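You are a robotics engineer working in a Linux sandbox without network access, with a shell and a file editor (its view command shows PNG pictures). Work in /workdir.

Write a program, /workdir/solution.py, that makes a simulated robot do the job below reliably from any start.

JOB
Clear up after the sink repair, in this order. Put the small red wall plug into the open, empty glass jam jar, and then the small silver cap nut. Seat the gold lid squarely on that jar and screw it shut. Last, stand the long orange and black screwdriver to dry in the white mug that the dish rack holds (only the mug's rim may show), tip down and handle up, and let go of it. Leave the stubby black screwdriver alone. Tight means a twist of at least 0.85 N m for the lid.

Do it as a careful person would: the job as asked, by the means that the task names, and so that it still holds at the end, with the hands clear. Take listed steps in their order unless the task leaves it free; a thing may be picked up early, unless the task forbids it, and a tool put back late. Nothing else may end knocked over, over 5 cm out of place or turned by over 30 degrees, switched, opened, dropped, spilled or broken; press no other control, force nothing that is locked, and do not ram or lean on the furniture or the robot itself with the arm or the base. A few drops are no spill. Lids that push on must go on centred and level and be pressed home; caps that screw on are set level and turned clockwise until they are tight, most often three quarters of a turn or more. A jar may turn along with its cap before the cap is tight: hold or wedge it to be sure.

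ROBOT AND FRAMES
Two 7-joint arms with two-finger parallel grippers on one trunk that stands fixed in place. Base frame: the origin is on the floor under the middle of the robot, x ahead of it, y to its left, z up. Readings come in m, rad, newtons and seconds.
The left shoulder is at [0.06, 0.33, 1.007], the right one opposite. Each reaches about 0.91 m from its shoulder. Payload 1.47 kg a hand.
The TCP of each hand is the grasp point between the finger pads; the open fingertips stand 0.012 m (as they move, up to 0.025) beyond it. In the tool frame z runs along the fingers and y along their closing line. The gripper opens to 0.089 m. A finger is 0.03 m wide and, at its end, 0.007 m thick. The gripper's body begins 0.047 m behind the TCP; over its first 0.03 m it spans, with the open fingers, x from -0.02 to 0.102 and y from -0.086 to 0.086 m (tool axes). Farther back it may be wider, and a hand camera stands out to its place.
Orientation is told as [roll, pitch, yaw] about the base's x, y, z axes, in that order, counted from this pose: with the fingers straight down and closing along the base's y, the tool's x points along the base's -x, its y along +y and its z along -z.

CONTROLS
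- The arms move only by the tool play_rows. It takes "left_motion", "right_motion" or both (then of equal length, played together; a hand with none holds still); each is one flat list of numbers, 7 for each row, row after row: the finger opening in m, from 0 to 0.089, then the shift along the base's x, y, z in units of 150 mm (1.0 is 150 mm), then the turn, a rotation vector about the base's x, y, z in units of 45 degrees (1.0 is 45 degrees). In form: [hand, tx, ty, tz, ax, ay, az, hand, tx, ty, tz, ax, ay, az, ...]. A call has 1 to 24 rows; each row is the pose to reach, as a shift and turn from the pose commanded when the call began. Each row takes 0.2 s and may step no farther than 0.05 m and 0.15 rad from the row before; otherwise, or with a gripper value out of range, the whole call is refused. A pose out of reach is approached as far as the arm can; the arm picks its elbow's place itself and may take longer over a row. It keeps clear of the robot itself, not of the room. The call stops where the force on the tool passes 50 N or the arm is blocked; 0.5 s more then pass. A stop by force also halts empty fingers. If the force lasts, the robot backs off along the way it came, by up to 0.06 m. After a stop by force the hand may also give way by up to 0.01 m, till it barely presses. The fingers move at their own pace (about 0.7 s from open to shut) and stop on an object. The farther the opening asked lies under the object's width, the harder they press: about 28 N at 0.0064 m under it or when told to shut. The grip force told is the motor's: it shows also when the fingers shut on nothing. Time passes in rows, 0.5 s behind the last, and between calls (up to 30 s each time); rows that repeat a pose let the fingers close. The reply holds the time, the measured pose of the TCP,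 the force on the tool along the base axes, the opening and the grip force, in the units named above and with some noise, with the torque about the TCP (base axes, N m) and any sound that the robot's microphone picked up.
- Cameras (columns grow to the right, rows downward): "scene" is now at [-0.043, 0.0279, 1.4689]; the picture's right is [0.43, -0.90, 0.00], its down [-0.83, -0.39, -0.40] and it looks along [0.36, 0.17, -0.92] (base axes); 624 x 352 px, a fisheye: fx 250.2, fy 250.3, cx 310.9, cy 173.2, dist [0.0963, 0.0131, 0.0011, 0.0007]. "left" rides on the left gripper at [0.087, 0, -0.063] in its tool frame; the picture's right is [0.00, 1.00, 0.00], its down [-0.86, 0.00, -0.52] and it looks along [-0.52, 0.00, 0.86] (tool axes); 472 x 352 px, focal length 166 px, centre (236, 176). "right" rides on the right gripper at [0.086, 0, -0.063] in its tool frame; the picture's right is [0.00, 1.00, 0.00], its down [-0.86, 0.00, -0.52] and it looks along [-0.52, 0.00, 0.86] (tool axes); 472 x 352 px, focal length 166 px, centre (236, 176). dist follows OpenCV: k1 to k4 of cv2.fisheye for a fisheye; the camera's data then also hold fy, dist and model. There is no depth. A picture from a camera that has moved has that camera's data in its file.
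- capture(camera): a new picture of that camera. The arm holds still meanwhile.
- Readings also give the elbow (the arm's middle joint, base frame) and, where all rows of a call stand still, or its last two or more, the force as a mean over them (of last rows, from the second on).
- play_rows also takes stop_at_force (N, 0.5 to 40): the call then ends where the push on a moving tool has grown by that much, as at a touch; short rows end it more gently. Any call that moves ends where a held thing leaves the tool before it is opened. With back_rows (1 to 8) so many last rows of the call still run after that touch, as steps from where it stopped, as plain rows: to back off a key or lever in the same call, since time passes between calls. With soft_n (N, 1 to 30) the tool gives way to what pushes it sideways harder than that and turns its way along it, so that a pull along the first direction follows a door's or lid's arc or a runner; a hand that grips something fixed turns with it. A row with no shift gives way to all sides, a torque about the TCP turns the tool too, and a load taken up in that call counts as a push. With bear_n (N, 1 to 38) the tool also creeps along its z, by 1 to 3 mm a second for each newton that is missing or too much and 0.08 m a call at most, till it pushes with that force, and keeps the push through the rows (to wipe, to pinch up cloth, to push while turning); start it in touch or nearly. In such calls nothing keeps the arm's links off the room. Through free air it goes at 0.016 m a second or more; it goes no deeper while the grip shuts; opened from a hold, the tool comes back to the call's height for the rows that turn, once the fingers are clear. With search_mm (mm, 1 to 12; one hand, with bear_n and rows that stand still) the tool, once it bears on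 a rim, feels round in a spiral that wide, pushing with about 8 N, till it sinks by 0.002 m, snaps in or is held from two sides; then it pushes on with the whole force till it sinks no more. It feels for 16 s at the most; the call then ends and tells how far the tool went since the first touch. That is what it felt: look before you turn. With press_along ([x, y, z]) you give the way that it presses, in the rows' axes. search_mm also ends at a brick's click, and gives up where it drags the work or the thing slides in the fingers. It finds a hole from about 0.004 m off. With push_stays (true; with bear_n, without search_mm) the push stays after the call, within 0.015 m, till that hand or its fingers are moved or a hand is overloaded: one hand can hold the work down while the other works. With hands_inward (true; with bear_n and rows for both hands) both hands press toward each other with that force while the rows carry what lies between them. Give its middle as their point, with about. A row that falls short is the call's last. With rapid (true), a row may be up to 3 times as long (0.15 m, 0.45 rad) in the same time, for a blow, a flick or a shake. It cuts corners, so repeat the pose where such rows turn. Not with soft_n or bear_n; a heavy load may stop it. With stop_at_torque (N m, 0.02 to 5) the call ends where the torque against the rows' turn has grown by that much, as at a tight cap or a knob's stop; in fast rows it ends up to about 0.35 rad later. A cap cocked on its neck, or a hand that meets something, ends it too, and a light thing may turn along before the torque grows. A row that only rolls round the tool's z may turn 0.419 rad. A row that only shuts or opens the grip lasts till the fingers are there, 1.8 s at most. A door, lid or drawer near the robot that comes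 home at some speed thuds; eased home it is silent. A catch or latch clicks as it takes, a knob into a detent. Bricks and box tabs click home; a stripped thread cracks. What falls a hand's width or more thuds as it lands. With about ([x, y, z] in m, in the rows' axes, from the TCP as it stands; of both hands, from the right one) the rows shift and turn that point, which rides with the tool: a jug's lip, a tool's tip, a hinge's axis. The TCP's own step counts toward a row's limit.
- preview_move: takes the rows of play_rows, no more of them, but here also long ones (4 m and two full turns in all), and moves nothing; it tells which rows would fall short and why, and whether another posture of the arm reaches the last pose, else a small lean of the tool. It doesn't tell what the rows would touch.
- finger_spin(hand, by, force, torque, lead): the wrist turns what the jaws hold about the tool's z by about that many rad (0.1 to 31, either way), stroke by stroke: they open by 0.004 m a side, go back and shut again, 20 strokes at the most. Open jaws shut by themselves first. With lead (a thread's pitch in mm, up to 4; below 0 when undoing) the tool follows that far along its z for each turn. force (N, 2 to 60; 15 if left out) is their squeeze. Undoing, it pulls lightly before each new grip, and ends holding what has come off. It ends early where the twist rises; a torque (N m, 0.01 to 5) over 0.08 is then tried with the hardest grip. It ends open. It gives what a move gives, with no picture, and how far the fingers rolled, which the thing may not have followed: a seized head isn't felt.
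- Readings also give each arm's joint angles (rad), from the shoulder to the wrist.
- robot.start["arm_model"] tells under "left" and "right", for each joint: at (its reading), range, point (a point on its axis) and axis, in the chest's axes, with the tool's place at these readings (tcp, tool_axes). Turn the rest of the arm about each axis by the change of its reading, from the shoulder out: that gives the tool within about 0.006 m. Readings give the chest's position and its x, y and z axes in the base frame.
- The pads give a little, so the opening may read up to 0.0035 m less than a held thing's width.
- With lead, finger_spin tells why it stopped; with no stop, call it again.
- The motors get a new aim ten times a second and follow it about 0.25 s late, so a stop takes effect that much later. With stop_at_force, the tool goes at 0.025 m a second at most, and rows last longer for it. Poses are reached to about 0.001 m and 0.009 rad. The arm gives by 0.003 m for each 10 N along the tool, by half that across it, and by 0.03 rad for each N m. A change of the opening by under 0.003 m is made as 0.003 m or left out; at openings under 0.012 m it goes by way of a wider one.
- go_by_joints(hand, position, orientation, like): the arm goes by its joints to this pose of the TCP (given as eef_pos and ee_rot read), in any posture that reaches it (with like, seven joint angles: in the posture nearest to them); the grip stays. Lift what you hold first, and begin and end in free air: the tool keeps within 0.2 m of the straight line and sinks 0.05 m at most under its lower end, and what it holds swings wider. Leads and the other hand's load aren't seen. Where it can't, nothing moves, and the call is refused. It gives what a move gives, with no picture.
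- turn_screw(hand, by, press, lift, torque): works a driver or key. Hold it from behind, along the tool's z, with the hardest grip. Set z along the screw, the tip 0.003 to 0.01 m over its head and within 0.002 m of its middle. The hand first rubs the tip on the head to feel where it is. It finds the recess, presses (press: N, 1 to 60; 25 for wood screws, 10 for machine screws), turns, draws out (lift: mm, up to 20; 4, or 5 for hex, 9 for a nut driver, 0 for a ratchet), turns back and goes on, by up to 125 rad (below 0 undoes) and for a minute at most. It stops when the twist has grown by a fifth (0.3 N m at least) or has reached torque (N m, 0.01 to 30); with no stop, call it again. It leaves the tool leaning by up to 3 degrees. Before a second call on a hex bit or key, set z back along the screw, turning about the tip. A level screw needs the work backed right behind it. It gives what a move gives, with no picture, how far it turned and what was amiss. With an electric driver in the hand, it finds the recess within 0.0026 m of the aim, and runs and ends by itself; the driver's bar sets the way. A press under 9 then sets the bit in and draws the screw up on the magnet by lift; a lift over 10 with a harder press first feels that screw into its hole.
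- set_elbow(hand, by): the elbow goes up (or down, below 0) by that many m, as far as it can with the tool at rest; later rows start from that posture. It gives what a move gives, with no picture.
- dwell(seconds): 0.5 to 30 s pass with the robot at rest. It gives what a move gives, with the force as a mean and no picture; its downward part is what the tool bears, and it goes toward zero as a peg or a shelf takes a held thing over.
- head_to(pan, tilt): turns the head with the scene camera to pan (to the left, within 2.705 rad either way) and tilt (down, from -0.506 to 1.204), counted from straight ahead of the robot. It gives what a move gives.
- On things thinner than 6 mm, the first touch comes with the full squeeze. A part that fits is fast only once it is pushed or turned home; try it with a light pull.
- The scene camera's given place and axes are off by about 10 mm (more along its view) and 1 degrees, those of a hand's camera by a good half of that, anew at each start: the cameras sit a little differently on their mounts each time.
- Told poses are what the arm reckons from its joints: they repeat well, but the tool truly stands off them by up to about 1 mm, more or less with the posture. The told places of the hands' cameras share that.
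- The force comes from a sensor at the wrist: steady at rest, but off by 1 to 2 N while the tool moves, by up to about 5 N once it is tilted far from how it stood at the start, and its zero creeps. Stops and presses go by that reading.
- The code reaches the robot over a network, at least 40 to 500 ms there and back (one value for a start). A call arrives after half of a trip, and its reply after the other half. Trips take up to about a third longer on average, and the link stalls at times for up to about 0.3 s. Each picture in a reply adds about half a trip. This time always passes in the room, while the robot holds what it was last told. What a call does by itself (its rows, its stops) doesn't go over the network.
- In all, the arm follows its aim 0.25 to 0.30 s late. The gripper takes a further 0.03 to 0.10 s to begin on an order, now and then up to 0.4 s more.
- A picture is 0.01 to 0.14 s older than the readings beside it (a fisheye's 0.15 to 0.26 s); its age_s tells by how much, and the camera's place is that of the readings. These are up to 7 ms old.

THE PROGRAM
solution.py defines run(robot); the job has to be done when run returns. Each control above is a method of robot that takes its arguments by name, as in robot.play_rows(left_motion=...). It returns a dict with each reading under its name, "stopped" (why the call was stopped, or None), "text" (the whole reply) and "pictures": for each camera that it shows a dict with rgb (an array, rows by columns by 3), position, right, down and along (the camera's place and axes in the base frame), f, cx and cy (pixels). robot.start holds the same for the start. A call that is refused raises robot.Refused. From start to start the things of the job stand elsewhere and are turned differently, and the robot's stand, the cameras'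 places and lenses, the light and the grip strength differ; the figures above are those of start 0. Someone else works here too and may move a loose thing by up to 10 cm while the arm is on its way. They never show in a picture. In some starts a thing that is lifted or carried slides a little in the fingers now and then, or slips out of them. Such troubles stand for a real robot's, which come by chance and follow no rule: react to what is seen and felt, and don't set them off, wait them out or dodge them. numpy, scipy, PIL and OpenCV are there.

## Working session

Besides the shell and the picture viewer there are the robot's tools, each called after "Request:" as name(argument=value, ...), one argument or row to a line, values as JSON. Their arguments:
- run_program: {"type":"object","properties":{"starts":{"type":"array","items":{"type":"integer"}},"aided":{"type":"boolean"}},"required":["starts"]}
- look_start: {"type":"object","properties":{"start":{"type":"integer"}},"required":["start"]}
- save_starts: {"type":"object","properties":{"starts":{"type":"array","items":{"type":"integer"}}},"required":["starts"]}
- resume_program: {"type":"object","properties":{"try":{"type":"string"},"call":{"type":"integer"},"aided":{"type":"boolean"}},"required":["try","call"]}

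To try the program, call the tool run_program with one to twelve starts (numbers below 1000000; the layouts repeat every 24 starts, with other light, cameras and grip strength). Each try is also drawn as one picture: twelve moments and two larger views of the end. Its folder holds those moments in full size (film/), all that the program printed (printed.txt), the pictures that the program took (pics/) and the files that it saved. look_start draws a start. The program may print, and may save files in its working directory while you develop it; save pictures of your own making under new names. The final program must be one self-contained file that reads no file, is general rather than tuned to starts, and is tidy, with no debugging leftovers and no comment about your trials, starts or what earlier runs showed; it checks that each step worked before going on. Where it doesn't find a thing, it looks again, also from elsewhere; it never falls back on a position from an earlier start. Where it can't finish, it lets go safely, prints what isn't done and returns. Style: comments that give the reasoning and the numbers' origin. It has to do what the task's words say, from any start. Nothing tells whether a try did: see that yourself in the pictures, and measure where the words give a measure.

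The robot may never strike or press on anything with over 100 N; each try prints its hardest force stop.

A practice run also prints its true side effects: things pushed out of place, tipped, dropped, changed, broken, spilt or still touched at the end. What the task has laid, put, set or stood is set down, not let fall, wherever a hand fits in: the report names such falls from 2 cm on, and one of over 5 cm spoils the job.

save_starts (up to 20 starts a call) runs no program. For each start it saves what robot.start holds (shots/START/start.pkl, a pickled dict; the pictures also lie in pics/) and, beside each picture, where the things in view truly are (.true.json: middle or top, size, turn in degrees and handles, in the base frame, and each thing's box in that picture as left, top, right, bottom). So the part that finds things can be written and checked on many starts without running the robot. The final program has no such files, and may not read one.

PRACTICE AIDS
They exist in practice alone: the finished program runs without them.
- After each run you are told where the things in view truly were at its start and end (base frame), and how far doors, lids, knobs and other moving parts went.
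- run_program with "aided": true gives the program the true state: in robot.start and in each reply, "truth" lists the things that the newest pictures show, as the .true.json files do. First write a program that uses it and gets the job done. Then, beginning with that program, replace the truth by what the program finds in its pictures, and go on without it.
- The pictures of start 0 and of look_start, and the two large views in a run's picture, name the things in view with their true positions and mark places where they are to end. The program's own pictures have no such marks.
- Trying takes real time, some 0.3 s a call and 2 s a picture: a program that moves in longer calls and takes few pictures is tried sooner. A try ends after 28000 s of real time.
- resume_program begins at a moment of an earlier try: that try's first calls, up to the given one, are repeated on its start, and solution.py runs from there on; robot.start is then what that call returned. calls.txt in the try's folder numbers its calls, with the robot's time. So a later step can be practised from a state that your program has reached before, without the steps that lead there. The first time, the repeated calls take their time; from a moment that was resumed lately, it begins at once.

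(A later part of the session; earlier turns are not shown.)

```bash
cd /workdir && cat dev/src/p1_motion.py
```

```text
# ---------------------------------------------------------------- the robot's shape

def finger_reach(opening):
    """How far the fingertips stand beyond the TCP.

    Each finger rides on a 55 mm link: 12 mm when open, 25 mm when nearly shut.
    """
    return np.sqrt(0.055 ** 2 - (opening / 2 - 0.009) ** 2) - 0.030


def hand_balls(opening):
    """Balls (local x, y, z, radius) that cover the gripper; the pads' 12 come first."""
    tip, face = finger_reach(opening), opening / 2
    sides = (-1, 1)
    balls = [(x, s * (face + 0.004), tip - back, 0.004)
             for s in sides for x in (-0.011, 0.011) for back in (0.004, 0.016, 0.028)]
    # A finger thickens toward its joint, 26 mm outside the pad and 61 mm behind the tip.
    # The knuckle bulges to the stated 86 mm when open and swings in as the fingers shut.
    knuckle = 0.045 + 0.35 * opening
    for s, x in itertools.product(sides, (-0.006, 0.006)):
        balls += [(x, s * (face + 0.008), tip - 0.040, 0.009),
                  (x, s * (face + 0.016), tip - 0.051, 0.009),
                  (x, s * (face + 0.026), tip - 0.061, 0.010),
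                  (x, s * knuckle, tip - 0.076, 0.011),
                  (x, s * (knuckle - 0.018), -0.075, 0.014)]
    balls += [(0, y, -0.067, 0.021) for y in (-0.03, -0.01, 0.01, 0.03)]
    balls += [(0, y, z, 0.036) for y in (-0.018, 0.018) for z in (-0.098, -0.125)]
    # The camera: a 30 mm box on a stalk.
    balls += [(0.087 + x, y, -0.062 + z, 0.013)
              for x, y, z in itertools.product((-0.006, 0.006), repeat=3)]
    balls += [(0.045, 0, -0.1, 0.012), (0.065, 0, -0.082, 0.012)]
    return np.array(balls)


PADS = 12


class Arm:
    """Kinematics of one arm, for many postures at once, from the robot's own model."""

    def __init__(self, model, chest):
        self.at = np.array(model["at"])
        self.low, self.high = np.array(model["range"]).T
        self.points = chest.to_base(model["point"])
        self.axes = np.array(model["axis"]) @ chest.R.T
        self.axes /= np.linalg.norm(self.axes, axis=1)[:, None]
        tool_axes = Rotation.from_matrix(chest.R @ np.array(model["tool_axes"]).T).as_matrix()
        self.tool = Pose(chest.to_base(model["tcp"]), tool_axes)
        shoulder, _, _, elbow, wrist, _, flange = self.points
        forearm = self.axes[4] * (self.axes[4] @ (wrist - elbow))
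        # (link, centre, radius): upper arm, elbow, forearm, the wrist's housing, the flange.
        balls = [(2, shoulder + f * (elbow - shoulder), 0.07) for f in (0, 0.33, 0.66, 1)]
        balls += [(3, wrist - f * forearm, 0.05) for f in (0.9, 0.7, 0.5)]
        balls += [(4, wrist - f * forearm + s * self.axes[5], 0.045)
                  for f in (0.3, 0.15, 0) for s in (-0.04, 0.04)]
        balls += [(5, flange - back * self.tool.R[:, 2], 0.043) for back in (0, 0.04, 0.08, 0.11)]
        self.ball_links, self.ball_centres, self.ball_radii = map(np.array, zip(*balls))

    def links(self, q):
        """Rotation and shift of each link since the model's readings."""
        joints = Rotation.from_rotvec(((q - self.at)[..., None] * self.axes).reshape(-1, 3))
        joints = joints.as_matrix().reshape(len(q), 7, 3, 3)
        R, t, rotations, shifts = np.eye(3), 0.0, [], []
        for i, point in enumerate(self.points):
            after = R @ joints[:, i]
            R, t = after, t + R @ point - after @ point
            rotations.append(R)
            shifts.append(t)
        return np.stack(rotations, 1), np.stack(shifts, 1)

    def forward(self, q):
        """TCP places, tool axes and Jacobians (a turn counts as its sweep at 0.3 m)."""
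        R, t = self.links(q)
        tcp = R[:, 6] @ self.tool.p + t[:, 6]
        axes = np.einsum("nkij,kj->nki", R, self.axes)
        levers = tcp[:, None] - np.einsum("nkij,kj->nki", R, self.points) - t
        jacobian = np.concatenate([np.cross(axes, levers), 0.3 * axes], 2).transpose(0, 2, 1)
        return tcp, R[:, 6] @ self.tool.R, jacobian

    def pose_at(self, q):
        tcp, axes, _ = self.forward(q[None])
        return Pose(tcp[0], axes[0])

    def solve(self, goals, seeds, steps=12, easing=0):
        """Damped least squares from each seed to its goal: the postures, and which got there.

        In the first `easing` steps the spare joint is used to get away from the joints' ends.
        """
        places, axes = np.array([g.p for g in goals]), np.array([g.R for g in goals])
        q = np.array(seeds, float)
        for k in range(easing + steps):
            tcp, R, J = self.forward(q)
            miss = np.c_[places - tcp,
                         0.3 * Rotation.from_matrix(axes @ R.transpose(0, 2, 1)).as_rotvec()]
            ease = (np.clip(q, self.low + 0.55, self.high - 0.55) - q)[..., None] * (k < easing)
            Jt = J.transpose(0, 2, 1)
            step = ease + Jt @ np.linalg.solve(J @ Jt + 2e-4 * np.eye(6), miss[..., None] - J @ ease)
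            q += step[..., 0] * 0.4 / np.maximum(np.abs(step).max(1), 0.4)
            if k < easing:
                q[:, ::2] = (q[:, ::2] + np.pi) % (2 * np.pi) - np.pi
        return q, np.linalg.norm(miss, axis=1) < 5e-4

    def seeds(self, goal):
        """Elbow-up postures facing the goal, with the three rolling joints spread out."""
        swing = bearing(goal.p - self.points[0]) * self.axes[0, 2]     # at 0 it faces ahead
        return [(swing - q3, 0, q3, 1.7, q5, 1.2, q7) for q3, q5, q7 in
                itertools.product((-0.9, 0, 0.9), (-2.2, 0, 2.2), (-2, 0, 2))]

    def strain(self, q):
        """0 for an easy posture, growing near a joint's end or a stretched arm; inf past them."""
        room = np.minimum(q - self.low, self.high - q).min(1)
        agility = np.linalg.svd(self.forward(q)[2], compute_uv=False)[:, -1]
        strain = (3 * np.maximum(0.4 - room, 0) + 20 * np.maximum(0.09 - agility, 0)
                  + 0.25 * np.abs(q[:, 2]) + 0.15 * np.abs(q[:, 4])
                  + 2 * np.maximum(0.45 - np.abs(q[:, 5]), 0))   # a straight wrist is ambiguous
        # The elbow stays up and in front, and bent: at 0.5 rad the arm is about straight.
        usual = ((np.abs(q[:, 0] - 0.6) < 2.1) & (q[:, 1] > -1.3) & (np.abs(q[:, 2]) < 2)
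                 & (q[:, 3] > 0.5))
        return np.where((room > 0.1) & usual, strain, np.inf)

    def balls(self, q, carried):
        """Centres and radii of the hand's balls (local, as given) and the arm's."""
        R, t = self.links(q)
        links = np.r_[np.full(len(carried), 6), self.ball_links]
        centres = np.r_[self.tool.to_base(carried[:, :3]), self.ball_centres]
        return (np.einsum("nkij,kj->nki", R[:, links], centres) + t[:, links],
                np.r_[carried[:, 3], self.ball_radii])


# ---------------------------------------------------------------- moving a hand

Plan = namedtuple("Plan", "cost poses way option")   # way: the postures up to the first pose
Load = namedtuple("Load", "name pose width")    # a held thing, with its local pose


class Hand:
    """One arm with its gripper. `room` has the robot, the latest reply and the solids."""

    def __init__(self, room, name):
        self.room, self.name, self.other = room, name, None
        start = room.robot.start
        self.arm = Arm(start["arm_model"][name],
                       Pose(start["chest position"], np.transpose(start["chest axes"])))
        self.shoulder = self.arm.points[0]
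        self.side = np.sign(self.shoulder[1])
        self.asked = self.width
        self.mount = np.zeros(6)    # the camera's mounting error
        self.load = None
        self.way_out = []           # poses that lead from a tight place back to free air

    def reading(self, key):
        return np.array(self.room.reply[f"{self.name}_{key}"], float)

    @property
    def pose(self):
        R = Rotation.from_euler("xyz", self.reading("ee_rot")).as_matrix() @ FINGERS_DOWN
        return Pose(self.reading("eef_pos"), R)

    @property
    def posture(self):
        return self.reading("joint angles")

    @property
    def width(self):
        return float(np.clip(self.reading("grip_width"), 0, WIDE_OPEN))

    def shape(self, opening=None, loaded=True):
        """The local balls of the gripper and of what it holds."""
        balls = [hand_balls(self.width if opening is None else opening)]
        for first, last, radius, _ in SHAPES[self.load.name] if self.load and loaded else []:
            centres = self.load.pose.to_base(strip(first, last, 0)[::3])
            balls.append(np.c_[centres, np.full(len(centres), radius)])
        return np.concatenate(balls)

    def carrying(self, pose):
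        """The hand's pose that gives its load this pose."""
        R = pose.R @ self.load.pose.R.T
        return Pose(pose.p - R @ self.load.pose.p, R)

    def clearance(self, q, shape, ignore=(), touching=False):
        """The least gap, in each posture, to the room's solids and to the other arm.

        With `touching` the pads are meant to come down to the counter.
        """
        centres, radii = self.arm.balls(q, shape)
        gaps = self.room.gaps(centres, ignore) - radii
        over = self.room.counter().distance(centres) - radii
        if touching:
            over[:, :PADS] = np.inf
        others, other_radii = self.other.arm.balls(self.other.posture[None], self.other.shape())
        between = np.linalg.norm(centres[:, :, None] - others[0], axis=3) - other_radii
        return np.minimum(np.minimum(gaps, over), between.min(2) - radii).min(1)

    def postures_for(self, options, shape, least, ignore, touching, stay):
        """Each posture from which an option can be carried out, as (cost, posture, option)."""
        tries = [(option, seed) for option in options
                 for seed in [self.posture] + ([] if stay else self.arm.seeds(option[1][0]))]
        q, good = self.arm.solve([option[1][0] for option, _ in tries],
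                                 [seed for _, seed in tries], easing=0 if stay else 35)
        good &= np.isfinite(self.arm.strain(q))
        kept, q = [option for (option, _), ok in zip(tries, good) if ok], q[good]
        if not kept:
            return []
        onward, strain, gap = q, np.zeros(len(q)), np.full(len(q), np.inf)
        for k in range(len(kept[0][1])):
            onward, good = self.arm.solve([option[1][k] for option in kept], onward)
            strain = np.maximum(strain, np.where(good, self.arm.strain(onward), np.inf))
            gap = np.minimum(gap, self.clearance(onward, shape, ignore, touching))
        costs = (np.array([option[0] for option in kept]) + strain
                 + np.where(gap > least, 50 * np.maximum(0.025 - gap, 0), np.inf)
                 + np.abs(q - self.posture) @ ([0.06] * 6 + [0.03]))
        return [found for found in zip(costs, q, kept) if np.isfinite(found[0])]

    def plan(self, options, opening=None, least=0.012, ignore=(), touching=False, stay=False):
        """The best of the options (cost, poses, ...), or None.

        The arm goes to an option's first pose by its joints and through the others in
        straight lines. Tight gaps, strained joints and a long way add to the cost. With
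        `touching` the pads and the load are meant to meet something. With `stay` the arm
        keeps its present posture.
        """
        shape, found, room = self.shape(opening, loaded=not touching), [], self.room
        # The hand's own gap needs no posture, so it weeds out options cheaply.
        options = [(cost + room.shake * room.dice.random(), poses, *rest)
                   for cost, poses, *rest in options if least < min(
                       (room.gaps(pose.to_base(shape[:, :3]), ignore) - shape[:, 3]).min()
                       for pose in poses)]
        options.sort(key=lambda option: option[0])
        for first in range(0, len(options), 12):
            if found and found[0][0] <= options[first][0]:
                break
            found += self.postures_for(options[first:first + 12], shape, least, ignore,
                                       touching, stay)
            found.sort(key=lambda each: each[0])
        for _ in range(4):
            if not found:
                break
            cost, posture, option = found[0]
            way = [posture] if stay else self.route(posture)
            if way:
                return Plan(cost, option[1], way, option)
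            found = [each for each in found if np.abs(each[1] - posture).max() > 0.5]
        return None

    def way_is_clear(self, q0, q1, least, bounds):
        """Whether the joints can go straight from q0 to q1, as go_by_joints takes them."""
        q = np.linspace(q0, q1, int(np.abs(q1 - q0).max() / 0.04) + 3)
        tcp = self.arm.forward(q)[0]
        # go_by_joints refuses a way that strays 0.2 m from the line or sinks by 0.05 m.
        strays = np.linalg.norm(tcp - np.linspace(tcp[0], tcp[-1], len(q)), axis=1).max()
        sinks = min(tcp[0, 2], tcp[-1, 2]) - tcp[:, 2].min()
        if strays > 0.16 or sinks > 0.035 or np.any(tcp != np.clip(tcp, *bounds)):
            return False
        gap = self.clearance(q, self.shape())
        # The ends may be tighter than the way between them.
        travelled = np.abs(q - q0).max(1)
        allowed = np.minimum(gap[0] + 0.02 * travelled, gap[-1] + 0.02 * travelled[::-1])
        return bool(np.all(gap >= np.minimum(least, allowed - 0.003)))

    def join(self, here, goal, least, bounds):
        """Grow a tree of clear ways from each end, through random postures, till they meet."""
        clear = partial(self.way_is_clear, least=least, bounds=bounds)
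        if clear(here, goal):
            return [goal]
        dice, spreads = self.room.dice, np.linspace(0.08, 0.7, 600)[:, None]
        q = here + dice.random((600, 1)) * (goal - here) + dice.normal(0, spreads, (600, 7))
        tcp = self.arm.forward(q)[0]
        q = q[np.all(tcp == np.clip(tcp, *bounds), 1) & np.isfinite(self.arm.strain(q))]
        trees = [[here]], [[goal]]
        for stop in q[self.clearance(q, self.shape()) > least + 0.01]:
            ways = []
            for tree in trees:
                nearest = sorted(tree[1:], key=lambda way: np.linalg.norm(way[-1] - stop))[:2]
                ways.append(next((way + [stop] for way in tree[:1] + nearest
                                  if clear(way[-1], stop)), None))
                tree += filter(None, ways[-1:])
            if all(ways):
                way = ways[0] + ways[1][-2::-1]
                for k in range(len(way) - 2, 0, -1):    # leave out the stops not needed
                    if clear(way[k - 1], way[k + 1]):
                        del way[k]
                return way[1:]
        return None

    def route(self, goal):
        """The postures by which to reach the goal posture, or None if no way is found."""
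        ends = self.arm.forward(np.array([self.posture, goal]))[0]
        # A load is carried low and without wide swings where that can be done, so that
        # it lands on the counter and stays there if it slips.
        carefully = [(0.02, 0.04), (0.012, 0.08)] if self.load else [(0.025, 1.0)]
        ways = (self.join(self.posture, goal, least, (ends.min(0) - leeway, ends.max(0) + leeway))
                for least, leeway in carefully + [(0.012, 1.0)])
        return next(filter(None, ways), None)

    def swing_to(self, q, halvings=3):
        """Go straight to a posture. A way that the robot refuses whole is taken in halves."""
        pose = self.arm.pose_at(q)
        angles = Rotation.from_matrix(pose.R @ FINGERS_DOWN).as_euler("xyz")
        try:
            stopped = self.room.call("go_by_joints", hand=self.name, position=pose.p.tolist(),
                                     orientation=angles.tolist(), like=q.tolist())
        except Trouble:
            if not halvings:
                raise
            for part in ((self.posture + q) / 2, q):
                self.swing_to(part, halvings - 1)
            return
        self.check_load()
        if stopped:
            raise Trouble(f"the {self.name} arm was stopped: {stopped}")

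    def follow(self, plan):
        """Go to a plan's first pose."""
        if plan is None:
            raise Trouble(f"the {self.name} hand has no room or reach for its next pose")
        for q in plan.way:
            self.swing_to(q)

    def line(self, goal, step=0.03, swing=0.12, hold=0, **stops):
        """Move straight, by at most `step` and `swing` a row. Returns why it stopped early."""
        while True:
            shift, twist = self.pose.step_to(goal)
            count = int(max(np.linalg.norm(shift) / step, np.linalg.norm(twist) / swing)) + 1
            parts = [k / count for k in range(1, min(count, 24 - hold) + 1)]
            rows = [[self.asked, *(part * shift / 0.15), *(part * twist / (np.pi / 4))]
                    for part in parts + parts[-1:] * hold]
            stopped = self.room.call(
                "play_rows", **{f"{self.name}_motion": np.ravel(rows).tolist()}, **stops)
            self.check_load()
            if "out of reach" in self.room.reply["text"]:
                return stopped or "out of reach"
            if stopped or parts[-1] == 1:
                return stopped

    def move(self, goal, **how):
        """Move straight where nothing is expected in the way."""
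        stopped = self.line(goal, **how)
        if stopped:
            raise Trouble(f"the {self.name} hand did not get through: {stopped}")

    def feel(self, goal, before=0.006, beyond=0.008, force=3.0):
        """Come up to a pose at which a touch is due. Returns how much later it came, or None.

        A stop acts 0.25 s late, so the stretch round the goal is taken at 7 mm a second.
        """
        length = np.linalg.norm(goal.p - self.pose.p)
        way = (goal.p - self.pose.p) / length
        touched = (length > before + 0.002
                   and self.line(goal.moved(-before * way), 0.01, stop_at_force=force)
                   or self.line(goal.moved(beyond * way), 0.0014, stop_at_force=force))
        return (self.pose.p - goal.p) @ way if touched and touched != "out of reach" else None

    def withdraw(self):
        """Leave a tight place by the way that was noted on going in."""
        while self.way_out:
            self.line(self.way_out[0], step=0.015)
            self.way_out.pop(0)

    def check_load(self):
        """Fingers that have closed further than on the thing have lost it."""
        if self.load and self.width < 0.6 * self.load.width:
            name, self.load = self.load.name, None
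            self.room.lose(name, self.pose.p)
            raise Trouble(f"the {name} slipped out of the fingers")

    def grip(self, opening):
        """Set the fingers; a single row lasts until they are there."""
        self.asked = float(np.clip(opening, 0, WIDE_OPEN))
        self.room.call("play_rows", **{f"{self.name}_motion": [self.asked] + [0.0] * 6})
        return self.width

    def look(self, above=0.0):
        """A picture, in which the parts of the robot that are higher than `above` are masked."""
        picture = self.room.robot.capture(camera=self.name)["pictures"][self.name]
        own = self.shape(loaded=False)
        others, other_radii = self.other.arm.balls(self.other.posture[None], self.other.shape())
        centres, radii = np.r_[self.pose.to_base(own[:, :3]), others[0]], np.r_[own[:, 3], other_radii]
        high = centres[:, 2] > above
        return View(picture, self.mount, self.room.top, (centres[high], radii[high]))
```

```bash
cd /workdir && cat dev/src/p4_room.py
```

```text
# ---------------------------------------------------------------- the room

CAMERA = np.array([0.087, 0.0, -0.063])     # in the tool frame
REACH_DOWN = 0.76       # the arm's 0.91 m, less what a hand that points down takes away

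# The furniture as boxes (x0, x1, y0, y1, bottom, top), measured from the middle of the
# mug and from the counter, and rounded outward.
FURNITURE = [
    (-0.108, -0.05, -0.215, 0.02, 0, 0.156),    # the caddy on the rack's front
    (-0.112, 0.3, -0.285, 0.14, 0, 0.025),      # the rack's tray
    (-0.06, 0.3, -0.285, 0.14, 0, 0.158),       # its basket, up to the rail
    (-0.03, 0.3, -0.29, -0.245, 0, 0.195),      # its two handles
    (-0.03, 0.3, 0.10, 0.145, 0, 0.195),
    (0.04, 0.3, -0.02, 0.10, 0, 0.222),         # the green beaker
    (0.15, 1, -2, 2, 0, 1),                     # the board and the wall
    (0.04, 0.3, -1.0, -0.285, 0, 0.36),         # the utensils and the jars beside them
    (-0.08, 0.3, 0.25, 0.5, 0, 0.34),           # the tap
    (-0.14, 1, -2, 2, 0.49, 2),                 # the wall cupboard with its handles
]
BOWLS = [(-0.08, -0.455, 0.058, 0.072), (-0.05, -0.653, 0.07, 0.085)]   # x, y, top, radius
FRONT_EDGE, SINK_EDGE = -0.40, 0.13     # x of the counter's edge and y of the sink's, likewise

# Poses (TCP, yaw, pitch, roll) over the counter's front strip for the left hand, mirrored
# for the right. Turning about all three axes is what shows a camera's mounting error.
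SURVEY = [((0.50, 0.15, 0.24), 0.1, 0, 0), ((0.47, 0.12, 0.19), 0.3, -0.1, -0.4),
          ((0.49, 0.04, 0.21), 1.3, -0.1, 0), ((0.47, 0.04, 0.20), 2.6, -0.2, 0),
          ((0.49, 0.12, 0.23), 3.2, -0.45, 0), ((0.49, 0.08, 0.21), 4.4, -0.1, 0)]


def camera_at(place, axes):
    return Pose(place - axes @ CAMERA, axes)


class Room:
    """What is known of the room, and the looking that keeps it known."""

    def __init__(self, robot):
        self.robot, self.reply = robot, robot.start
        self.top = COUNTER_GUESS
        self.mug = None             # the middle of its rim; the furniture counts from it
        self.surveyed = False
        self.stencils = dict(STENCILS)
        self.loose = set(SHAPES)    # what should be standing or lying on the counter
        self.things = {}            # the latest sight of each of those
        self.doubted = {name: [] for name in SHAPES}    # places where it then was not
        self.dropped = {}           # where a thing left the fingers, till it is found again
        self.dice = np.random.default_rng(0)
        self.shake = 0.0            # noise on the options' costs, so that a new try differs
        self.left, self.right = self.hands = Hand(self, "left"), Hand(self, "right")
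        self.left.other, self.right.other = self.right, self.left

    def call(self, control, **arguments):
        """Run a control; returns why it stopped early, or None."""
        try:
            self.reply = getattr(self.robot, control)(**arguments)
        except self.robot.Refused as refusal:
            raise Trouble(f"{control} was refused: {refusal}") from None
        return self.reply["stopped"]

    def counter(self):
        # The door under the counter stands ajar, about 6 cm out from the edge.
        edge = 0.25 if self.mug is None else self.mug[0] + FRONT_EDGE - 0.06
        return Solid.box(edge, 2, -2, 2, 0, self.top)

    def furniture(self):
        if self.mug is None:    # until the rack is found, keep to the counter's front strip
            return [Solid.box(0.595, 2, -2, 2, 0, 3)]
        x, y, z = *self.mug[:2], self.top
        return ([Solid.box(*np.add(box, (x, x, y, y, z, z))) for box in FURNITURE]
                + [Solid(x + dx, y + dy, 0, z + top, radius) for dx, dy, top, radius in BOWLS])

    def solids_of(self, name):
        sight = self.things[name]
        return [Solid(*(sight.p + (first + last) / 2 * heading(sight.yaw))[:2], 0,
                      self.top + height, radius, (last - first) / 2, 0, sight.yaw)
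                for first, last, radius, height in SHAPES[name]]

    def gaps(self, points, ignore=()):
        """Each point's distance to the nearest solid, apart from the counter."""
        solids = self.furniture() + [Solid.box(-0.2, 0.02, -0.08, 0.08, 0, 1.56),   # the head
                                     Solid.box(-0.1, 0.17, -0.45, 0.45, 0, 0.76)]   # the trunk
        solids += [s for name in self.things if name not in ignore for s in self.solids_of(name)]
        if not self.surveyed or "jar" not in self.things:
            solids.append(Solid.box(0.3, 2, -0.6, 0.35, 0, self.top + 0.105))
        return np.min([solid.distance(points) for solid in solids], 0)

    def spot(self, name, view, near=None):
        """The thing's sight in one picture: close to `near`, or anywhere on the open counter."""
        stencil, (x, y, _) = self.stencils[name], self.mug
        cell = 0.004 if name in ("driver", "stubby") else 0.0025
        if near is None:
            area = x - 0.48, x + 0.1, y - 0.85, y + 0.32
        else:
            area = np.repeat(near[:2], 2) + np.tile([-1, 1], 2) * (stencil.reach + 0.025)
        points = grid(*area, self.top + stencil.height, cell)
        allowed = ((points[..., 0] > x + FRONT_EDGE + 0.017) & (points[..., 1] < y + SINK_EDGE + 0.03)
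                   & view.covers(points))
        if near is not None:
            allowed &= np.linalg.norm(points - near, axis=-1) < 0.022
        # What has twice turned out not to be the thing only looks like it.
        allowed &= sum(apart(points.T, place).T < 0.02 for place in self.doubted[name]) < 2
        # A thing cannot be inside the furniture, or inside something bigger.
        bigger = [other for other in list(SHAPES)[:list(SHAPES).index(name)] if other in self.things]
        low = points * [1, 1, 0] + self.top * UP
        for solid in self.furniture() + [s for other in bigger for s in self.solids_of(other)]:
            allowed[allowed] &= solid.distance(low[allowed]) > (0.016 if name == "nut" else 0.006)
        if not allowed.any():
            return None
        sight = stencil.find(view, points, allowed)
        # It takes more to believe in a new place than to bear out a known one.
        return sight if sight.score > stencil.least - 0.12 * (near is not None) else None

    def notice(self, view, wanted=None):
        """Bring what one picture shows up to date; returns whether it shows the wanted thing."""
        seen = set()
        for name in [name for name in SHAPES if name in self.loose]:
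            old = self.things.get(name)
            sight = old and self.spot(name, view, old.p)
            if sight:
                # An obstacle keeps its best sight; a target needs the latest.
                self.things[name] = sight if name == wanted or sight.score > old.score else old
            elif not old or view.covers(old.p[None, None]):
                sight = self.spot(name, view)
                if sight and (not old or name == wanted or sight.score > 0.7):
                    self.things[name] = sight
            if sight:
                seen.add(name)
        return wanted in seen

    def park(self, hand):
        """Take a hand out to its side, clear of the counter and of the other arm's work."""
        place = np.array([0.33, 0.52 * hand.side, self.top + 0.27])
        if np.linalg.norm(hand.pose.p - place) > 0.03:
            hand.follow(hand.plan([(0, [Pose(place, downward(yaw))]) for yaw in ALL_ROUND[::4]]))

    def calibrate(self, hand):
        """Look over the counter with one hand and calibrate its camera; returns the views."""
        self.park(hand.other)
        side, views = hand.side, []
        # The things lie around the middle and to the right; on the left the sink begins.
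        middle = np.array([0, 0 if side > 0 else -0.08, self.top])
        for shift in (0, -0.05 * Y * side, -0.04 * X):
            for place, yaw, pitch, roll in SURVEY:
                place = middle + shift + np.multiply(place, (1, side, 1))
                plan = hand.plan([(abs(off), [Pose(place, downward(side * yaw + off, pitch, side * roll))])
                                  for off in (0, 0.25, -0.25, 0.5, -0.5)])
                if plan and plan.cost < 1.5:
                    hand.follow(plan)
                    views.append(hand.look())
            mount, top, agreeing = calibrate(views, self.top)
            if agreeing >= 60:
                hand.mount, self.top = mount, top
                return views
        raise Trouble(f"the {hand.name} camera could not be calibrated on the counter")

    def find_mug(self):
        """Find the mug from afar, over the rack's rail, from two places that must agree."""
        hand, sights = self.left, []
        for y, height in ((0.10, 0.42), (0.25, 0.42), (-0.02, 0.45), (0.17, 0.47), (0.33, 0.45)):
            pose = camera_at(np.array([0.52, y, self.top + height]), level(-0.3, 0.6))
            hand.follow(hand.plan([(0, [pose])]))
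            sight = STENCILS["mug"].find(
                hand.look(), grid(0.6, 1.0, -0.25, 0.5, self.top + MUG_HEIGHT, 0.002))
            if sight.score > STENCILS["mug"].least:
                if any(apart(sight.p, earlier.p) < 0.012 for earlier in sights):
                    self.mug = sight.p
                    return
                sights.append(sight)
        raise Trouble("the mug was not found")

    def survey(self):
        views = self.calibrate(self.left)
        self.find_mug()
        views += self.calibrate(self.right)
        for name in SHAPES:
            # Trust the place that most pictures agree on, and the best picture of it.
            sights = [sight for sight in (self.spot(name, view) for view in views) if sight]
            if sights:
                self.things[name] = max(sights, key=lambda sight: sight.score + sum(
                    other.score for other in sights if apart(other.p, sight.p) < 0.012))
        self.surveyed = True

    def look_down(self, place, height):
        """A picture from straight over a place, as (hand, view), or None if out of reach."""
        # A hand with a load does the looking itself rather than wait beyond the counter.
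        for hand in ([hand for hand in self.hands if hand.load]
                     or sorted(self.hands, key=lambda hand: apart(hand.pose.p, place))):
            if apart(hand.shoulder, place) < REACH_DOWN:
                self.park(hand.other)
                # At a pitch of -0.5 the camera looks straight down.
                plan = hand.plan([(pitch + 0.5, [camera_at(
                    np.array([*place[:2], self.top + height]), downward(yaw, pitch))])
                    for yaw in ALL_ROUND[::3] for pitch in (-0.5, -0.25, 0)], least=0.015)
                if plan:
                    hand.follow(plan)
                    return hand, hand.look()
        return None

    def where(self, name):
        """The thing's sight. If none is known, search the counter from its last place outward."""
        if name in self.things:
            return self.things[name]
        x, y, _ = self.mug
        last = self.dropped.get(name, ([(x - 0.25, y - 0.25)] + self.doubted[name])[-1])
        spots = [(min(last[0], x - 0.17), last[1])] + [
            (x + dx, y + dy) for dx in (-0.21, -0.33) for dy in (0, -0.16, -0.32, -0.48, -0.64)]
        for place in sorted(spots, key=lambda place: apart(place, last)):
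            looked = self.look_down(place, 0.32)
            if looked and self.notice(looked[1], name):
                self.dropped.pop(name, None)
                return self.things[name]
        self.doubted[name] = []
        raise Trouble(f"the {name} was not found")

    def doubt(self, name):
        """Forget a place at which the thing has turned out not to be."""
        self.doubted[name].append(self.things.pop(name).p)

    def lose(self, name, place):
        self.loose.add(name)
        self.dropped[name] = place
```

```bash
cd /workdir && cat dev/src/p5_job.py
```

```text
# ---------------------------------------------------------------- taking and laying

Grasp = namedtuple("Grasp", "opening closed narrowest widest gap")
# The opening to come with, the usual width, the widths that show a sound grip (the pads
# give up to 3.5 mm), and how far over the counter the fingertips close.
GRASPS = {"plug": Grasp(0.020, 0.009, 0.005, 0.012, 0.0012),
          "nut": Grasp(0.036, 0.018, 0.012, 0.022, 0.0012),
          "lid": Grasp(0.086, 0.065, 0.061, 0.068, 0.0015),
          "driver": Grasp(0.058, 0.034, 0.026, 0.038, 0.002)}
STANDOFF = 0.085        # from here the camera shows the thing large and clear of the fingers


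def leans(yaws, pitches, rolls=(0,), best_pitch=0.0):
    """All mixes as (cost, yaw, pitch, roll). A roll lifts one finger, so it costs more."""
    return [(2 * abs(pitch - best_pitch) + 3 * abs(roll), yaw, pitch, roll)
            for yaw, pitch, roll in itertools.product(yaws, pitches, rolls)]


# Yaws count from the thing's own. A lean lets the hand keep clear of what stands close by.
ROLLS = (0, 0.2, -0.2, 0.4, -0.4)
LEANS = {"plug": leans((0, np.pi), (0, 0.15, -0.15, 0.3, -0.3, 0.45, -0.45), (0, 0.1, -0.1, 0.2, -0.2)),
         "nut": leans(ALL_ROUND[::3], (0, 0.15, -0.15, 0.3, -0.3, 0.45, -0.45)),
         "lid": leans(ALL_ROUND[::3], (0, 0.2, -0.2, 0.4, -0.4)),
         "driver": leans((0, np.pi), (0, 0.2, -0.2, 0.4, -0.4, 0.6, -0.6), ROLLS)}


def lowest(axes, opening):
    """How far under the TCP the lowest corner of the fingertips is."""
    half = opening / 2 + 0.007
    return abs(axes[2, 0]) * 0.015 + abs(axes[2, 1]) * half - axes[2, 2] * finger_reach(opening)


def approach(room, hand, name, options, opening=None, least=0.005):
    """Go to where a move toward a thing begins; `options` makes the moves from its sight.

    The thing may have been moved, so a plan is only returned once a new picture from its
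    first pose bears it out. None if this hand has no room or reach.
    """
    how = dict(opening=opening, least=least, ignore=[name], touching=True)
    for _ in range(6):
        sight = room.where(name)
        room.park(hand.other)
        plan = hand.plan(options(sight), **how)
        if plan is None:
            return None
        hand.follow(plan)
        if opening:
            hand.grip(opening)
        if not room.notice(hand.look(), name):
            room.doubt(name)
            continue
        plan = hand.plan([option for option in options(room.things[name])
                          if hand.pose.is_near(option[1][0], 0.02, 0.14)], stay=True, **how)
        if plan:
            return plan
    raise Trouble(f"the {name} was never where it had been seen")


def take(room, hand, name, ways):
    """Pick a thing off the counter in one of these ways. False if none suits this hand."""
    grasp = GRASPS[name]

    def options(sight):
        for cost, yaw, pitch, roll in ways:
            axes = downward(sight.yaw + yaw, pitch, roll)
            z = room.top + max(grasp.gap + lowest(axes, grasp.closed),
                               0.0003 + lowest(axes, grasp.opening))
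            # The line of the fingers runs through the thing's middle.
            pose = Pose(sight.p + axes[:, 2] * (z - sight.p[2]) / axes[2, 2], axes)
            yield cost, [pose.backed(STANDOFF), pose]

    plan = approach(room, hand, name, options, grasp.opening, 0.003)
    if plan is None:
        return False
    above, goal = plan.poses
    hand.move(above)
    hand.way_out = [above]
    # The counter's touch gives the height more finely than the pictures do.
    slack = goal.p[2] - room.top - lowest(goal.R, grasp.opening)
    late = hand.feel(goal.moved(-slack * UP))
    if late is None or late < -0.0055:
        raise Trouble(f"the fingers did not come down to the counter round the {name}")
    top = hand.pose.p[2] - lowest(goal.R, grasp.opening)
    if goal.R[2, 2] < -0.98:    # the fingertips' model is exact only for an upright hand
        room.top = top
    hand.move(Pose([*goal.p[:2], hand.pose.p[2] + slack], goal.R))
    width = hand.grip(0)
    if not grasp.narrowest < width < grasp.widest:
        hand.grip(grasp.opening)
        room.doubt(name)
        raise Trouble(f"the fingers closed to {width * 1000:.0f} mm, which is not the {name}")
    sight = room.things.pop(name)
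    # The fingers centre it along their closing line.
    middle = hand.pose.to_local([*sight.p[:2], top + STENCILS[name].height]) * [1, 0, 1]
    hand.load = Load(name, Pose(middle, hand.pose.R.T @ turn(UP, sight.yaw)), width)
    room.loose.discard(name)
    room.dropped.pop(name, None)
    hand.withdraw()
    return True


def let_go(hand, by):
    """Open a little first, so that the thing settles between the fingers."""
    width, hand.load = hand.load.width, None
    hand.grip(width + 0.005)
    if by > 0.005:
        hand.grip(width + by)


def lay_down(room, hand):
    """Lay the held thing on a free part of the counter that both hands reach well."""
    name, (x, y, _) = hand.load.name, room.mug
    grasp, options = GRASPS[name], []
    for dx, dy, yaw in itertools.product((-0.32, -0.27, -0.22), np.arange(-0.4, 0.07, 0.04),
                                         ALL_ROUND[::3]):
        thing = Pose([x + dx, y + dy, room.top + STENCILS[name].height], turn(UP, yaw))
        outline = np.concatenate([thing.to_base(strip(a, b, 0)) for a, b, _, _ in SHAPES[name]])
        free = min(room.gaps(outline).min(), outline[:, 0].min() - x - FRONT_EDGE,
                   y + SINK_EDGE - outline[:, 1].max()) - SHAPES[name][0][2]
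        # The driver is for the left hand, which takes it best with the tip away.
        cost = (3 * abs(thing.p[1] - 0.1) + 0.5 * (1 - np.cos(yaw)) if name == "driver"
                else 3 * abs(thing.p[1]))
        if free > 0.015:
            pose = hand.carrying(thing)
            options.append((cost + 20 * max(0.06 - free, 0), [pose.moved(0.06 * UP), pose], thing))
    room.park(hand.other)
    plan = hand.plan(options, grasp.opening, 0.005, touching=True)
    hand.follow(plan)
    hand.way_out = [plan.poses[0]]
    # A thing that has slid in the fingers touches down early, by less than a pad's length.
    if hand.feel(plan.poses[1], before=0.02, beyond=0.012) is None:
        raise Trouble(f"the {name} did not touch down on the counter")
    let_go(hand, grasp.opening - grasp.closed)
    thing = plan.option[2]
    room.things[name] = Sight(thing.p, bearing(thing.R[:, 0]), 1.0)
    room.loose.add(name)
    room.doubted[name] = []
    hand.way_out = [hand.pose.backed(STANDOFF)]
    hand.withdraw()


def fetch(room, name, options):
    """Bring a thing over the jar. Returns the hand, and its plan from among the options.

    If no one hand reaches both places, the thing is handed on by way of the counter.
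    """
    for _ in range(3):
        hand = next((hand for hand in room.hands if hand.load), None)
        if hand is None:
            places = room.where("jar").p, room.where(name).p
            hands = sorted(room.hands, key=lambda h: max(apart(h.shoulder, p) for p in places))
            hand = next((hand for hand in hands if take(room, hand, name, LEANS[name])), None)
        if hand is None:
            raise Trouble(f"neither hand has room to take the {name}")
        plan = approach(room, hand, "jar", partial(options, hand))
        if plan:
            return hand, plan
        lay_down(room, hand)
    raise Trouble(f"neither hand can bring the {name} to the jar")


# ---------------------------------------------------------------- into the jar

def in_jar(room, name):
    """Whether the thing shows on the jar's floor, all of which is seen through the mouth."""
    for height in (0.24, 0.21, 0.27):
        looked = room.look_down(room.where("jar").p, height)
        if looked and not room.notice(looked[1], "jar"):
            room.doubt("jar")
        elif looked and IN_JAR[name].near(looked[1], room.top, room.things["jar"].p, 0.028):
            room.loose.discard(name)
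            return True
    return False


def jar_round_fingers(room, hand):
    """Whether the near third of the jar's collar shows in front of the fingers."""
    view, jar = hand.look(np.inf), STENCILS["jar"]
    facing = bearing(view.pose.p - room.things["jar"].p) - np.pi / 3
    arc = Stencil(jar.height, [facing], jar.least, jar.cues[0])
    return arc.near(view, room.top, room.things["jar"].p, 0.008) is not None


def put_in_jar(room, name):
    def options(hand, jar):
        # The fingers thicken toward the hand. They touch the 54 mm mouth with the TCP 80 mm
        # over the counter at an opening of 12 mm, and 86 mm over it at 20 mm. This leaves
        # room to open by 5 mm, and 4 mm of height for being off centre.
        height = 0.071 + 0.78 * (hand.width + 0.005) + 0.004
        for cost, yaw, pitch, _ in leans(ALL_ROUND[::3], (0, 0.1, -0.1, 0.2, -0.2)):
            mouth = Pose([*jar.p[:2], room.top + JAR_HEIGHT], downward(yaw, pitch))
            low = mouth.backed(height - JAR_HEIGHT + 0.02 * abs(pitch))
            yield cost, [low.backed(0.1), low.backed(0.06), low]

    if name in room.dropped and in_jar(room, name):
        return
    hand, plan = fetch(room, name, options)
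    look, above, low = plan.poses
    hand.move(above)
    hand.way_out = [look]
    if hand.line(low, 0.004, stop_at_force=2.5):
        # Within 15 mm of the end the thing is well inside, and only the fingers rub.
        if np.linalg.norm(hand.pose.p - low.p) > 0.015:
            raise Trouble(f"the {name} or the fingers met the jar's rim")
        hand.move(hand.pose.backed(0.004))
    if not jar_round_fingers(room, hand):
        raise Trouble("the jar is not round the fingers")
    load = hand.load
    let_go(hand, 0.005)
    if hand.grip(0) > 0.6 * load.width:
        hand.load = load
        raise Trouble(f"the {name} did not leave the fingers")
    hand.withdraw()
    if not in_jar(room, name):
        room.lose(name, low.p)
        raise Trouble(f"the {name} does not show in the jar")


# ---------------------------------------------------------------- the lid

LID_TOP = LID_SEAT + LID_HEIGHT


def jar_hangs_on(hand, lid_only):
    """Lift the lid and weigh it. On its seat it catches and, after 6 mm, takes up the 2 N jar."""
    hand.move(hand.pose.moved(0.012 * UP), step=0.004, hold=3)
    return hand.reading("force")[2] < lid_only - 1.0


def lower_lid(hand, seated):
    """Bring the held lid down on its seat, by light touches: a push would tilt it in the pads."""
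    hand.move(seated.moved(0.028 * UP))
    hand.move(seated.moved(0.028 * UP), hold=3)
    hand.way_out = [seated.moved(0.06 * UP)]
    lid_only, ahead = hand.reading("force")[2], bearing(seated.R[:, 0])
    # The lid has some 1.5 mm of play round the neck, about as much as the aim may be off.
    for off in [0 * X] + [0.002 * heading(ahead + k * np.pi / 3) for k in (0, 3, 1, 4, 2, 5)]:
        aim = seated.moved(off)
        hand.move(Pose([*aim.p[:2], hand.pose.p[2]], aim.R))
        late = hand.feel(aim, before=0.04, beyond=0.005)
        if late is None:
            raise Trouble("the lid came down on nothing")
        # On the rim it touches 10 mm early, but so does a seated lid that slid in the fingers.
        if late > -0.003:
            return
        touch = hand.pose
        if jar_hangs_on(hand, lid_only):
            hand.feel(touch, before=0.02)
            return
    raise Trouble("the lid did not go down over the jar's neck")


def lid_is_seated(room):
    """Look for the lid on the jar and feel its height. One that sits high is taken off again."""
    looked = room.look_down(room.things["jar"].p, 0.24)
    sight = looked and LID_ON_JAR.near(looked[1], room.top, room.things["jar"].p, 0.03)
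    if not sight:
        return False
    # Fingertips 40 mm apart touch near the lid's edge, so they find a high side too.
    hand, feeler = looked[0], 0.04
    tops = [Pose([*sight.p[:2], room.top + LID_TOP + finger_reach(feeler)], downward(yaw))
            for yaw in ALL_ROUND[::3]]
    hand.grip(feeler)
    plan = hand.plan([(0, [top.moved(0.04 * UP), top]) for top in tops], WIDE_OPEN, 0.005, ["jar"])
    hand.follow(plan)
    above, top = plan.poses
    hand.way_out = [above]
    late = hand.feel(top, before=0.02)
    hand.withdraw()
    if late is None:
        return False
    room.loose.discard("lid")
    if late > -0.002:
        room.stencils["jar"] = LID_ON_JAR
        room.things["jar"] = sight
        return True
    grasp = GRASPS["lid"]
    hand.grip(grasp.opening)
    hand.way_out = [above]
    hand.move(top.moved((-late - 0.012) * UP), step=0.01, stop_at_force=3)
    width = hand.grip(0)
    if not grasp.narrowest < width < grasp.widest:
        hand.grip(grasp.opening)
        room.lose("lid", sight.p)
        raise Trouble("the lid sits askew on the jar and could not be taken")
    middle = (finger_reach(width) + LID_HEIGHT - STENCILS["lid"].height - 0.012) * UP
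    hand.load = Load("lid", Pose(middle, hand.pose.R.T), width)
    room.dropped.pop("lid", None)
    hand.withdraw()
    lay_down(room, hand)
    raise Trouble("the lid sat high on the jar")


def seat_lid(room):
    def options(hand, jar):
        for yaw in ALL_ROUND[::3]:
            seated = hand.carrying(Pose([*jar.p[:2], room.top + LID_ON_JAR.height], turn(UP, yaw)))
            # Standing back from the jar, the camera sees its collar past the lid.
            look = seated.moved(0.06 * UP - 0.06 * heading(bearing(seated.R[:, 0])))
            yield 0, [look, seated.moved(0.028 * UP), seated]

    if "lid" in room.dropped and "jar" in room.things and lid_is_seated(room):
        return
    hand, plan = fetch(room, "lid", options)
    lower_lid(hand, plan.poses[-1])
    let_go(hand, 0.02)
    room.lose("lid", hand.pose.p)
    hand.withdraw()
    if not lid_is_seated(room):
        raise Trouble("the lid does not show on the jar")


TIGHT = 0.85    # N m, as the job says
TWIST_ENOUGH = TIGHT + 0.1      # with the thread's own drag (0.05) and the reading's error
TWIST_AIM = TIGHT + 0.15


def hold_jar(room):
    """Grip the jar's body from the side, under the lid; returns the hand."""
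    jar = room.things["jar"].p
    for hand in room.hands:
        room.park(hand.other)
        options = []
        for yaw, dip in itertools.product(np.arange(-1.7, 0.4, 0.15), (0.03, 0.12)):
            # At 58 mm the level hand clears the counter and stays under the jar's shoulder.
            hold = Pose([*jar[:2], room.top + 0.058], level(hand.side * yaw, dip)).backed(0.005)
            options.append((2 * dip, [hold.backed(0.07).moved(0.06 * UP), hold.backed(0.07), hold]))
        hand.grip(WIDE_OPEN)
        plan = hand.plan(options, WIDE_OPEN, 0.005, ["jar"])
        if plan:
            high, beside, hold = plan.poses
            hand.follow(plan)
            hand.way_out = [high]
            hand.move(beside, stop_at_force=5)
            hand.way_out = [beside, high]
            hand.move(hold, step=0.01, stop_at_force=3)
            if not 0.07 < hand.grip(0) < 0.079:
                raise Trouble("the fingers did not close on the jar")
            return hand
    raise Trouble("neither hand has room to hold the jar")


def twist_lid(hand, first, last):
    """Turn the lid clockwise in strokes between two poses; returns the greatest twist."""
    sweep, best, stalled = np.linalg.norm(first.step_to(last)[1]), 0.0, 0
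    tight = False
    # Three full turns are more than any jam jar's thread has.
    for _ in range(int(6 * np.pi / sweep)):
        hand.move(first, step=0.01, swing=0.3)
        hand.move(first)
        zero, turned, before = hand.reading("moment")[2], 0.0, best
        if not GRASPS["lid"].narrowest < hand.grip(0) < GRASPS["lid"].widest:
            raise Trouble("the fingers did not close on the lid")
        while turned < sweep - 0.01 and not tight:
            # Once the lid bites, the twist grows by up to 0.2 N m in 0.06 rad. The push keeps
            # the lid on its thread; where the grips slip, more of it makes the counter help.
            turned = min(sweep, turned + (0.3 if best < 0.15 else 0.06))
            hand.line(Pose(hand.pose.p, turn(UP, -turned) @ first.R), swing=0.08, hold=2,
                      bear_n=4 + 4 * min(stalled, 2))
            twist = hand.reading("moment")[2] - zero
            # A twist that falls means that a grip slips: no use going on with enough in hand.
            tight = twist >= TWIST_AIM or best > max(twist, TWIST_ENOUGH)
            best = max(best, twist)
        hand.grip(GRASPS["lid"].opening - 0.004)
        stalled += best > 0.5 and best < before + 0.15
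        if tight or stalled > 4:
            break
    return best


def screw_lid(room):
    looked = room.look_down(room.where("jar").p, 0.24)
    if looked and not room.notice(looked[1], "jar"):
        room.doubt("jar")
        room.where("jar")
    try:
        holder = hold_jar(room)
        hand, jar, grasp = holder.other, room.things["jar"].p, GRASPS["lid"]
        # The pads cover the lid down to 1.5 mm over its foot. The camera is best kept on the
        # side away from the holding hand.
        z, away = room.top + LID_SEAT + 0.0015 + finger_reach(grasp.closed), bearing(-holder.pose.R[:, 2])
        hand.grip(grasp.opening - 0.004)
        plan = hand.plan([
            (1 - half, [Pose([*jar[:2], z + 0.08], downward(yaw + half))]
             + [Pose([*jar[:2], z], downward(yaw + part * half)) for part in (1, 0.5, 0, -0.5, -1)])
            for yaw in away + np.array([0, 0.3, -0.3, 0.6, -0.6])
            for half in (0.75, 0.6, 0.45, 0.3)], grasp.closed, 0.004, ["jar"])
        hand.follow(plan)
        # The holding fingers have centred the jar between them.
        sight = LID_ON_JAR.near(hand.look(room.top + LID_TOP), room.top, jar, 0.02)
        if not sight:
            raise Trouble("the lid does not show on the held jar")
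        room.things["jar"] = sight
        first, last = (plan.poses[k].moved((sight.p - jar) * [1, 1, 0]) for k in (1, -1))
        hand.move(first.moved(0.03 * UP))
        hand.way_out = [Pose(first.p + 0.08 * UP, plan.poses[3].R)]
        twist = twist_lid(hand, first, last)
    finally:
        # The upper hand leaves first, and the jar is let go before its holder backs away.
        for hand in sorted(room.hands, key=lambda hand: hand.pose.R[2, 2]):
            if hand.way_out:
                hand.grip(WIDE_OPEN)
                hand.withdraw()
                room.park(hand)
    if twist < TIGHT + 0.04:
        raise Trouble(f"the lid's twist only came to {twist:.2f} N m")
    print(f"The lid was tightened with {twist:.2f} N m.")


# ---------------------------------------------------------------- the screwdriver

# The handle is the heavy end, so the driver has to lean on something. It is set down
# leaning 13 degrees toward the rack's front rail, which runs 53 mm before the mug's middle,
# and a little along it, so that it settles between the rail and the mug's rim.
DRIVER_DOWN = unit(np.array([0.21, 0.10, -1.0]))
DRIVER_FOOT = np.array([-0.009, -0.010, MUG_FLOOR - MUG_HEIGHT])    # from the rim's middle


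def look_at_mug(room, back):
    """A picture from over the rack's rail, about `back` before the mug."""
    hand = room.left
    room.park(hand.other)
    hand.follow(hand.plan([
        (5 * abs(more) + abs(yaw + 0.4), [camera_at(np.array(
            [room.mug[0] - back - more, room.mug[1] + 0.03, room.top + 0.33 + 0.3 * (back + more)]),
            level(yaw, dip))])
        for more in (0, 0.04, 0.08) for yaw in (-0.7, -0.4, -0.1) for dip in (0.4, 0.6)]))
    return hand.look()


def driver_stands(room, view):
    """Whether the handle's end shows on some line that runs in by the mug's mouth to its floor."""
    def disc(z, radius, cell):
        points = grid(-radius, radius + 1e-6, -radius, radius + 1e-6, z, cell).reshape(-1, 3)
        return room.mug + points[np.hypot(*points.T[:2]) <= radius]

    mouth, floor = disc(0, 0.034, 0.002), disc(MUG_FLOOR - MUG_HEIGHT, 0.028, 0.014)
    down = unit(floor[:, None] - mouth).reshape(-1, 3)
    grips = np.repeat(floor, len(mouth), 0) - DRIVER_TIP * down
    return HANDLE_END.scores(view, grips, down[..., None]).max() > HANDLE_END.least


def take_driver(room, hand):
    """Take the driver with the camera at the handle's end, which puts it on top when upright."""
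    ways = leans([0], (0.17, 0.05, 0.3), ROLLS, best_pitch=0.17)
    if take(room, hand, "driver", ways):
        return
    # Where it lies the wrong way round or too far off, it is first laid down afresh.
    for helper in room.hands:
        if take(room, helper, "driver", LEANS["driver"]):
            lay_down(room, helper)
            if take(room, hand, "driver", ways):
                return
    raise Trouble("there is no room to take the driver by its handle")


def upright(hand, tip, down, yaw):
    """The pose that has the held driver's tip there and pointing `down`, fingers toward yaw."""
    def frame(along, ahead):
        side = unit(np.cross(along, ahead))
        return np.c_[along, side, np.cross(along, side)]

    R = frame(down, heading(yaw)) @ frame(hand.load.pose.R[:, 0], UP).T
    return Pose(tip - R @ hand.load.pose.to_base(DRIVER_TIP * X), R)


def driver_options(room, hand):
    """Ways to turn the driver upright low over the open counter and carry it into the mug."""
    # 190 mm over the counter the tip clears the rail and the caddy by 30 mm.
    over = np.array([*room.mug[:2], room.top + 0.19])
    for dx, dy in itertools.product((-0.17, -0.21, -0.25), (-0.13, -0.05, -0.21, 0.02)):
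        high = over + [dx, dy, 0]
        if room.gaps(high - np.outer([0.16, 0.1, 0], UP)).min() < 0.05:
            continue
        for yaw in np.arange(-1.1, 0.3, 0.15):
            final = upright(hand, room.mug + DRIVER_FOOT + [0.005, 0, 0.008], DRIVER_DOWN, yaw)
            yield 3 * apart((dx, dy), (-0.21, -0.13)), [
                upright(hand, high - 0.15 * UP, -UP, yaw), upright(hand, high, -UP, yaw),
                upright(hand, over, -UP, yaw),
                upright(hand, over - 0.10 * UP, unit(DRIVER_DOWN - UP), yaw),
                final, final.backed(0.08).moved(0.01 * UP)]


def stand_driver(room):
    hand = room.left
    # If it left the fingers over the mug, it may stand there already.
    if ("driver" in room.dropped and apart(room.dropped["driver"], room.mug) < 0.08
            and any(driver_stands(room, look_at_mug(room, back)) for back in (0.14, 0.2))):
        return
    if room.right.load:
        lay_down(room, room.right)
    if not hand.load:
        # Seen from close by, the mug's place is surer than from the survey's far look.
        sight = STENCILS["mug"].near(look_at_mug(room, 0.04), room.top, room.mug, 0.03)
        room.mug = sight.p if sight else room.mug
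        take_driver(room, hand)
    plan = hand.plan(driver_options(room, hand), 0.055, 0.005, touching=True)
    hand.follow(plan)
    _, high, over, inside, final, _ = plan.poses
    hand.move(high, step=0.04)
    hand.way_out = [high]
    hand.move(over, step=0.04)
    hand.way_out = [over, high]
    hand.move(inside, step=0.01, stop_at_force=3)
    hand.way_out = [inside, over, high]
    if hand.line(final, 0.005, stop_at_force=3):
        # A driver that has slid down in the fingers meets the floor early.
        if np.linalg.norm(hand.pose.p - final.p) > 0.025:
            raise Trouble("the driver met something on its way into the mug")
        hand.move(hand.pose.moved(0.006 * UP))
    if hand.feel(hand.pose.moved(-0.005 * X), beyond=0.02, force=2) is None:
        raise Trouble("the driver's handle did not come to the rail")
    hand.move(hand.pose.moved(0.001 * X))
    if hand.feel(Pose([*hand.pose.p[:2], final.p[2] - 0.008], final.R), before=0.04) is None:
        raise Trouble("the driver's tip did not reach the mug's floor")
    let_go(hand, 0.02)
    room.lose("driver", room.mug)
    hand.way_out = [hand.pose.backed(0.08).moved(0.01 * UP)]
    hand.withdraw()
    room.call("dwell", seconds=2)   # it may still be settling
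    if not driver_stands(room, hand.look()):
        raise Trouble("the driver does not show upright in the mug")


# ---------------------------------------------------------------- the whole job

STEPS = [("find the things", Room.survey),
         ("put the wall plug into the jar", partial(put_in_jar, name="plug")),
         ("put the cap nut into the jar", partial(put_in_jar, name="nut")),
         ("seat the lid", seat_lid),
         ("screw the lid tight", screw_lid),
         ("stand the screwdriver in the mug", stand_driver)]


def clear_hands(room, empty):
    """Bring both hands into free air and, with `empty`, lay down what they hold."""
    for hand, _ in itertools.product(room.hands, range(3)):
        try:
            hand.withdraw()
            if empty and hand.load:
                lay_down(room, hand)
        except Trouble as trouble:
            print(f"While clearing the {hand.name} hand: {trouble}.")


def persevere(room, what, step):
    """Try a step until it has worked, starting each time from what is then seen."""
    for failures in range(12):
        room.shake = 0.2 * max(failures - 1, 0)
        try:
            step(room)
            return True
        except Trouble as trouble:
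            print(f"Trying to {what}: {trouble}.")
            # The first new try keeps the grip; the one after it takes the thing afresh.
            clear_hands(room, empty=failures % 2 == 1)
    return False


def run(robot):
    room = Room(robot)
    left_to_do = list(STEPS)
    # The steps have an order, so none is begun while the one before it is undone.
    while left_to_do and persevere(room, *left_to_do[0]):
        left_to_do.pop(0)
    clear_hands(room, empty=True)
    persevere(room, "take the hands away", lambda room: [room.park(hand) for hand in room.hands])
    print("Not done: " + "; ".join(what for what, _ in left_to_do) + "." if left_to_do
          else "All steps are done.")
```

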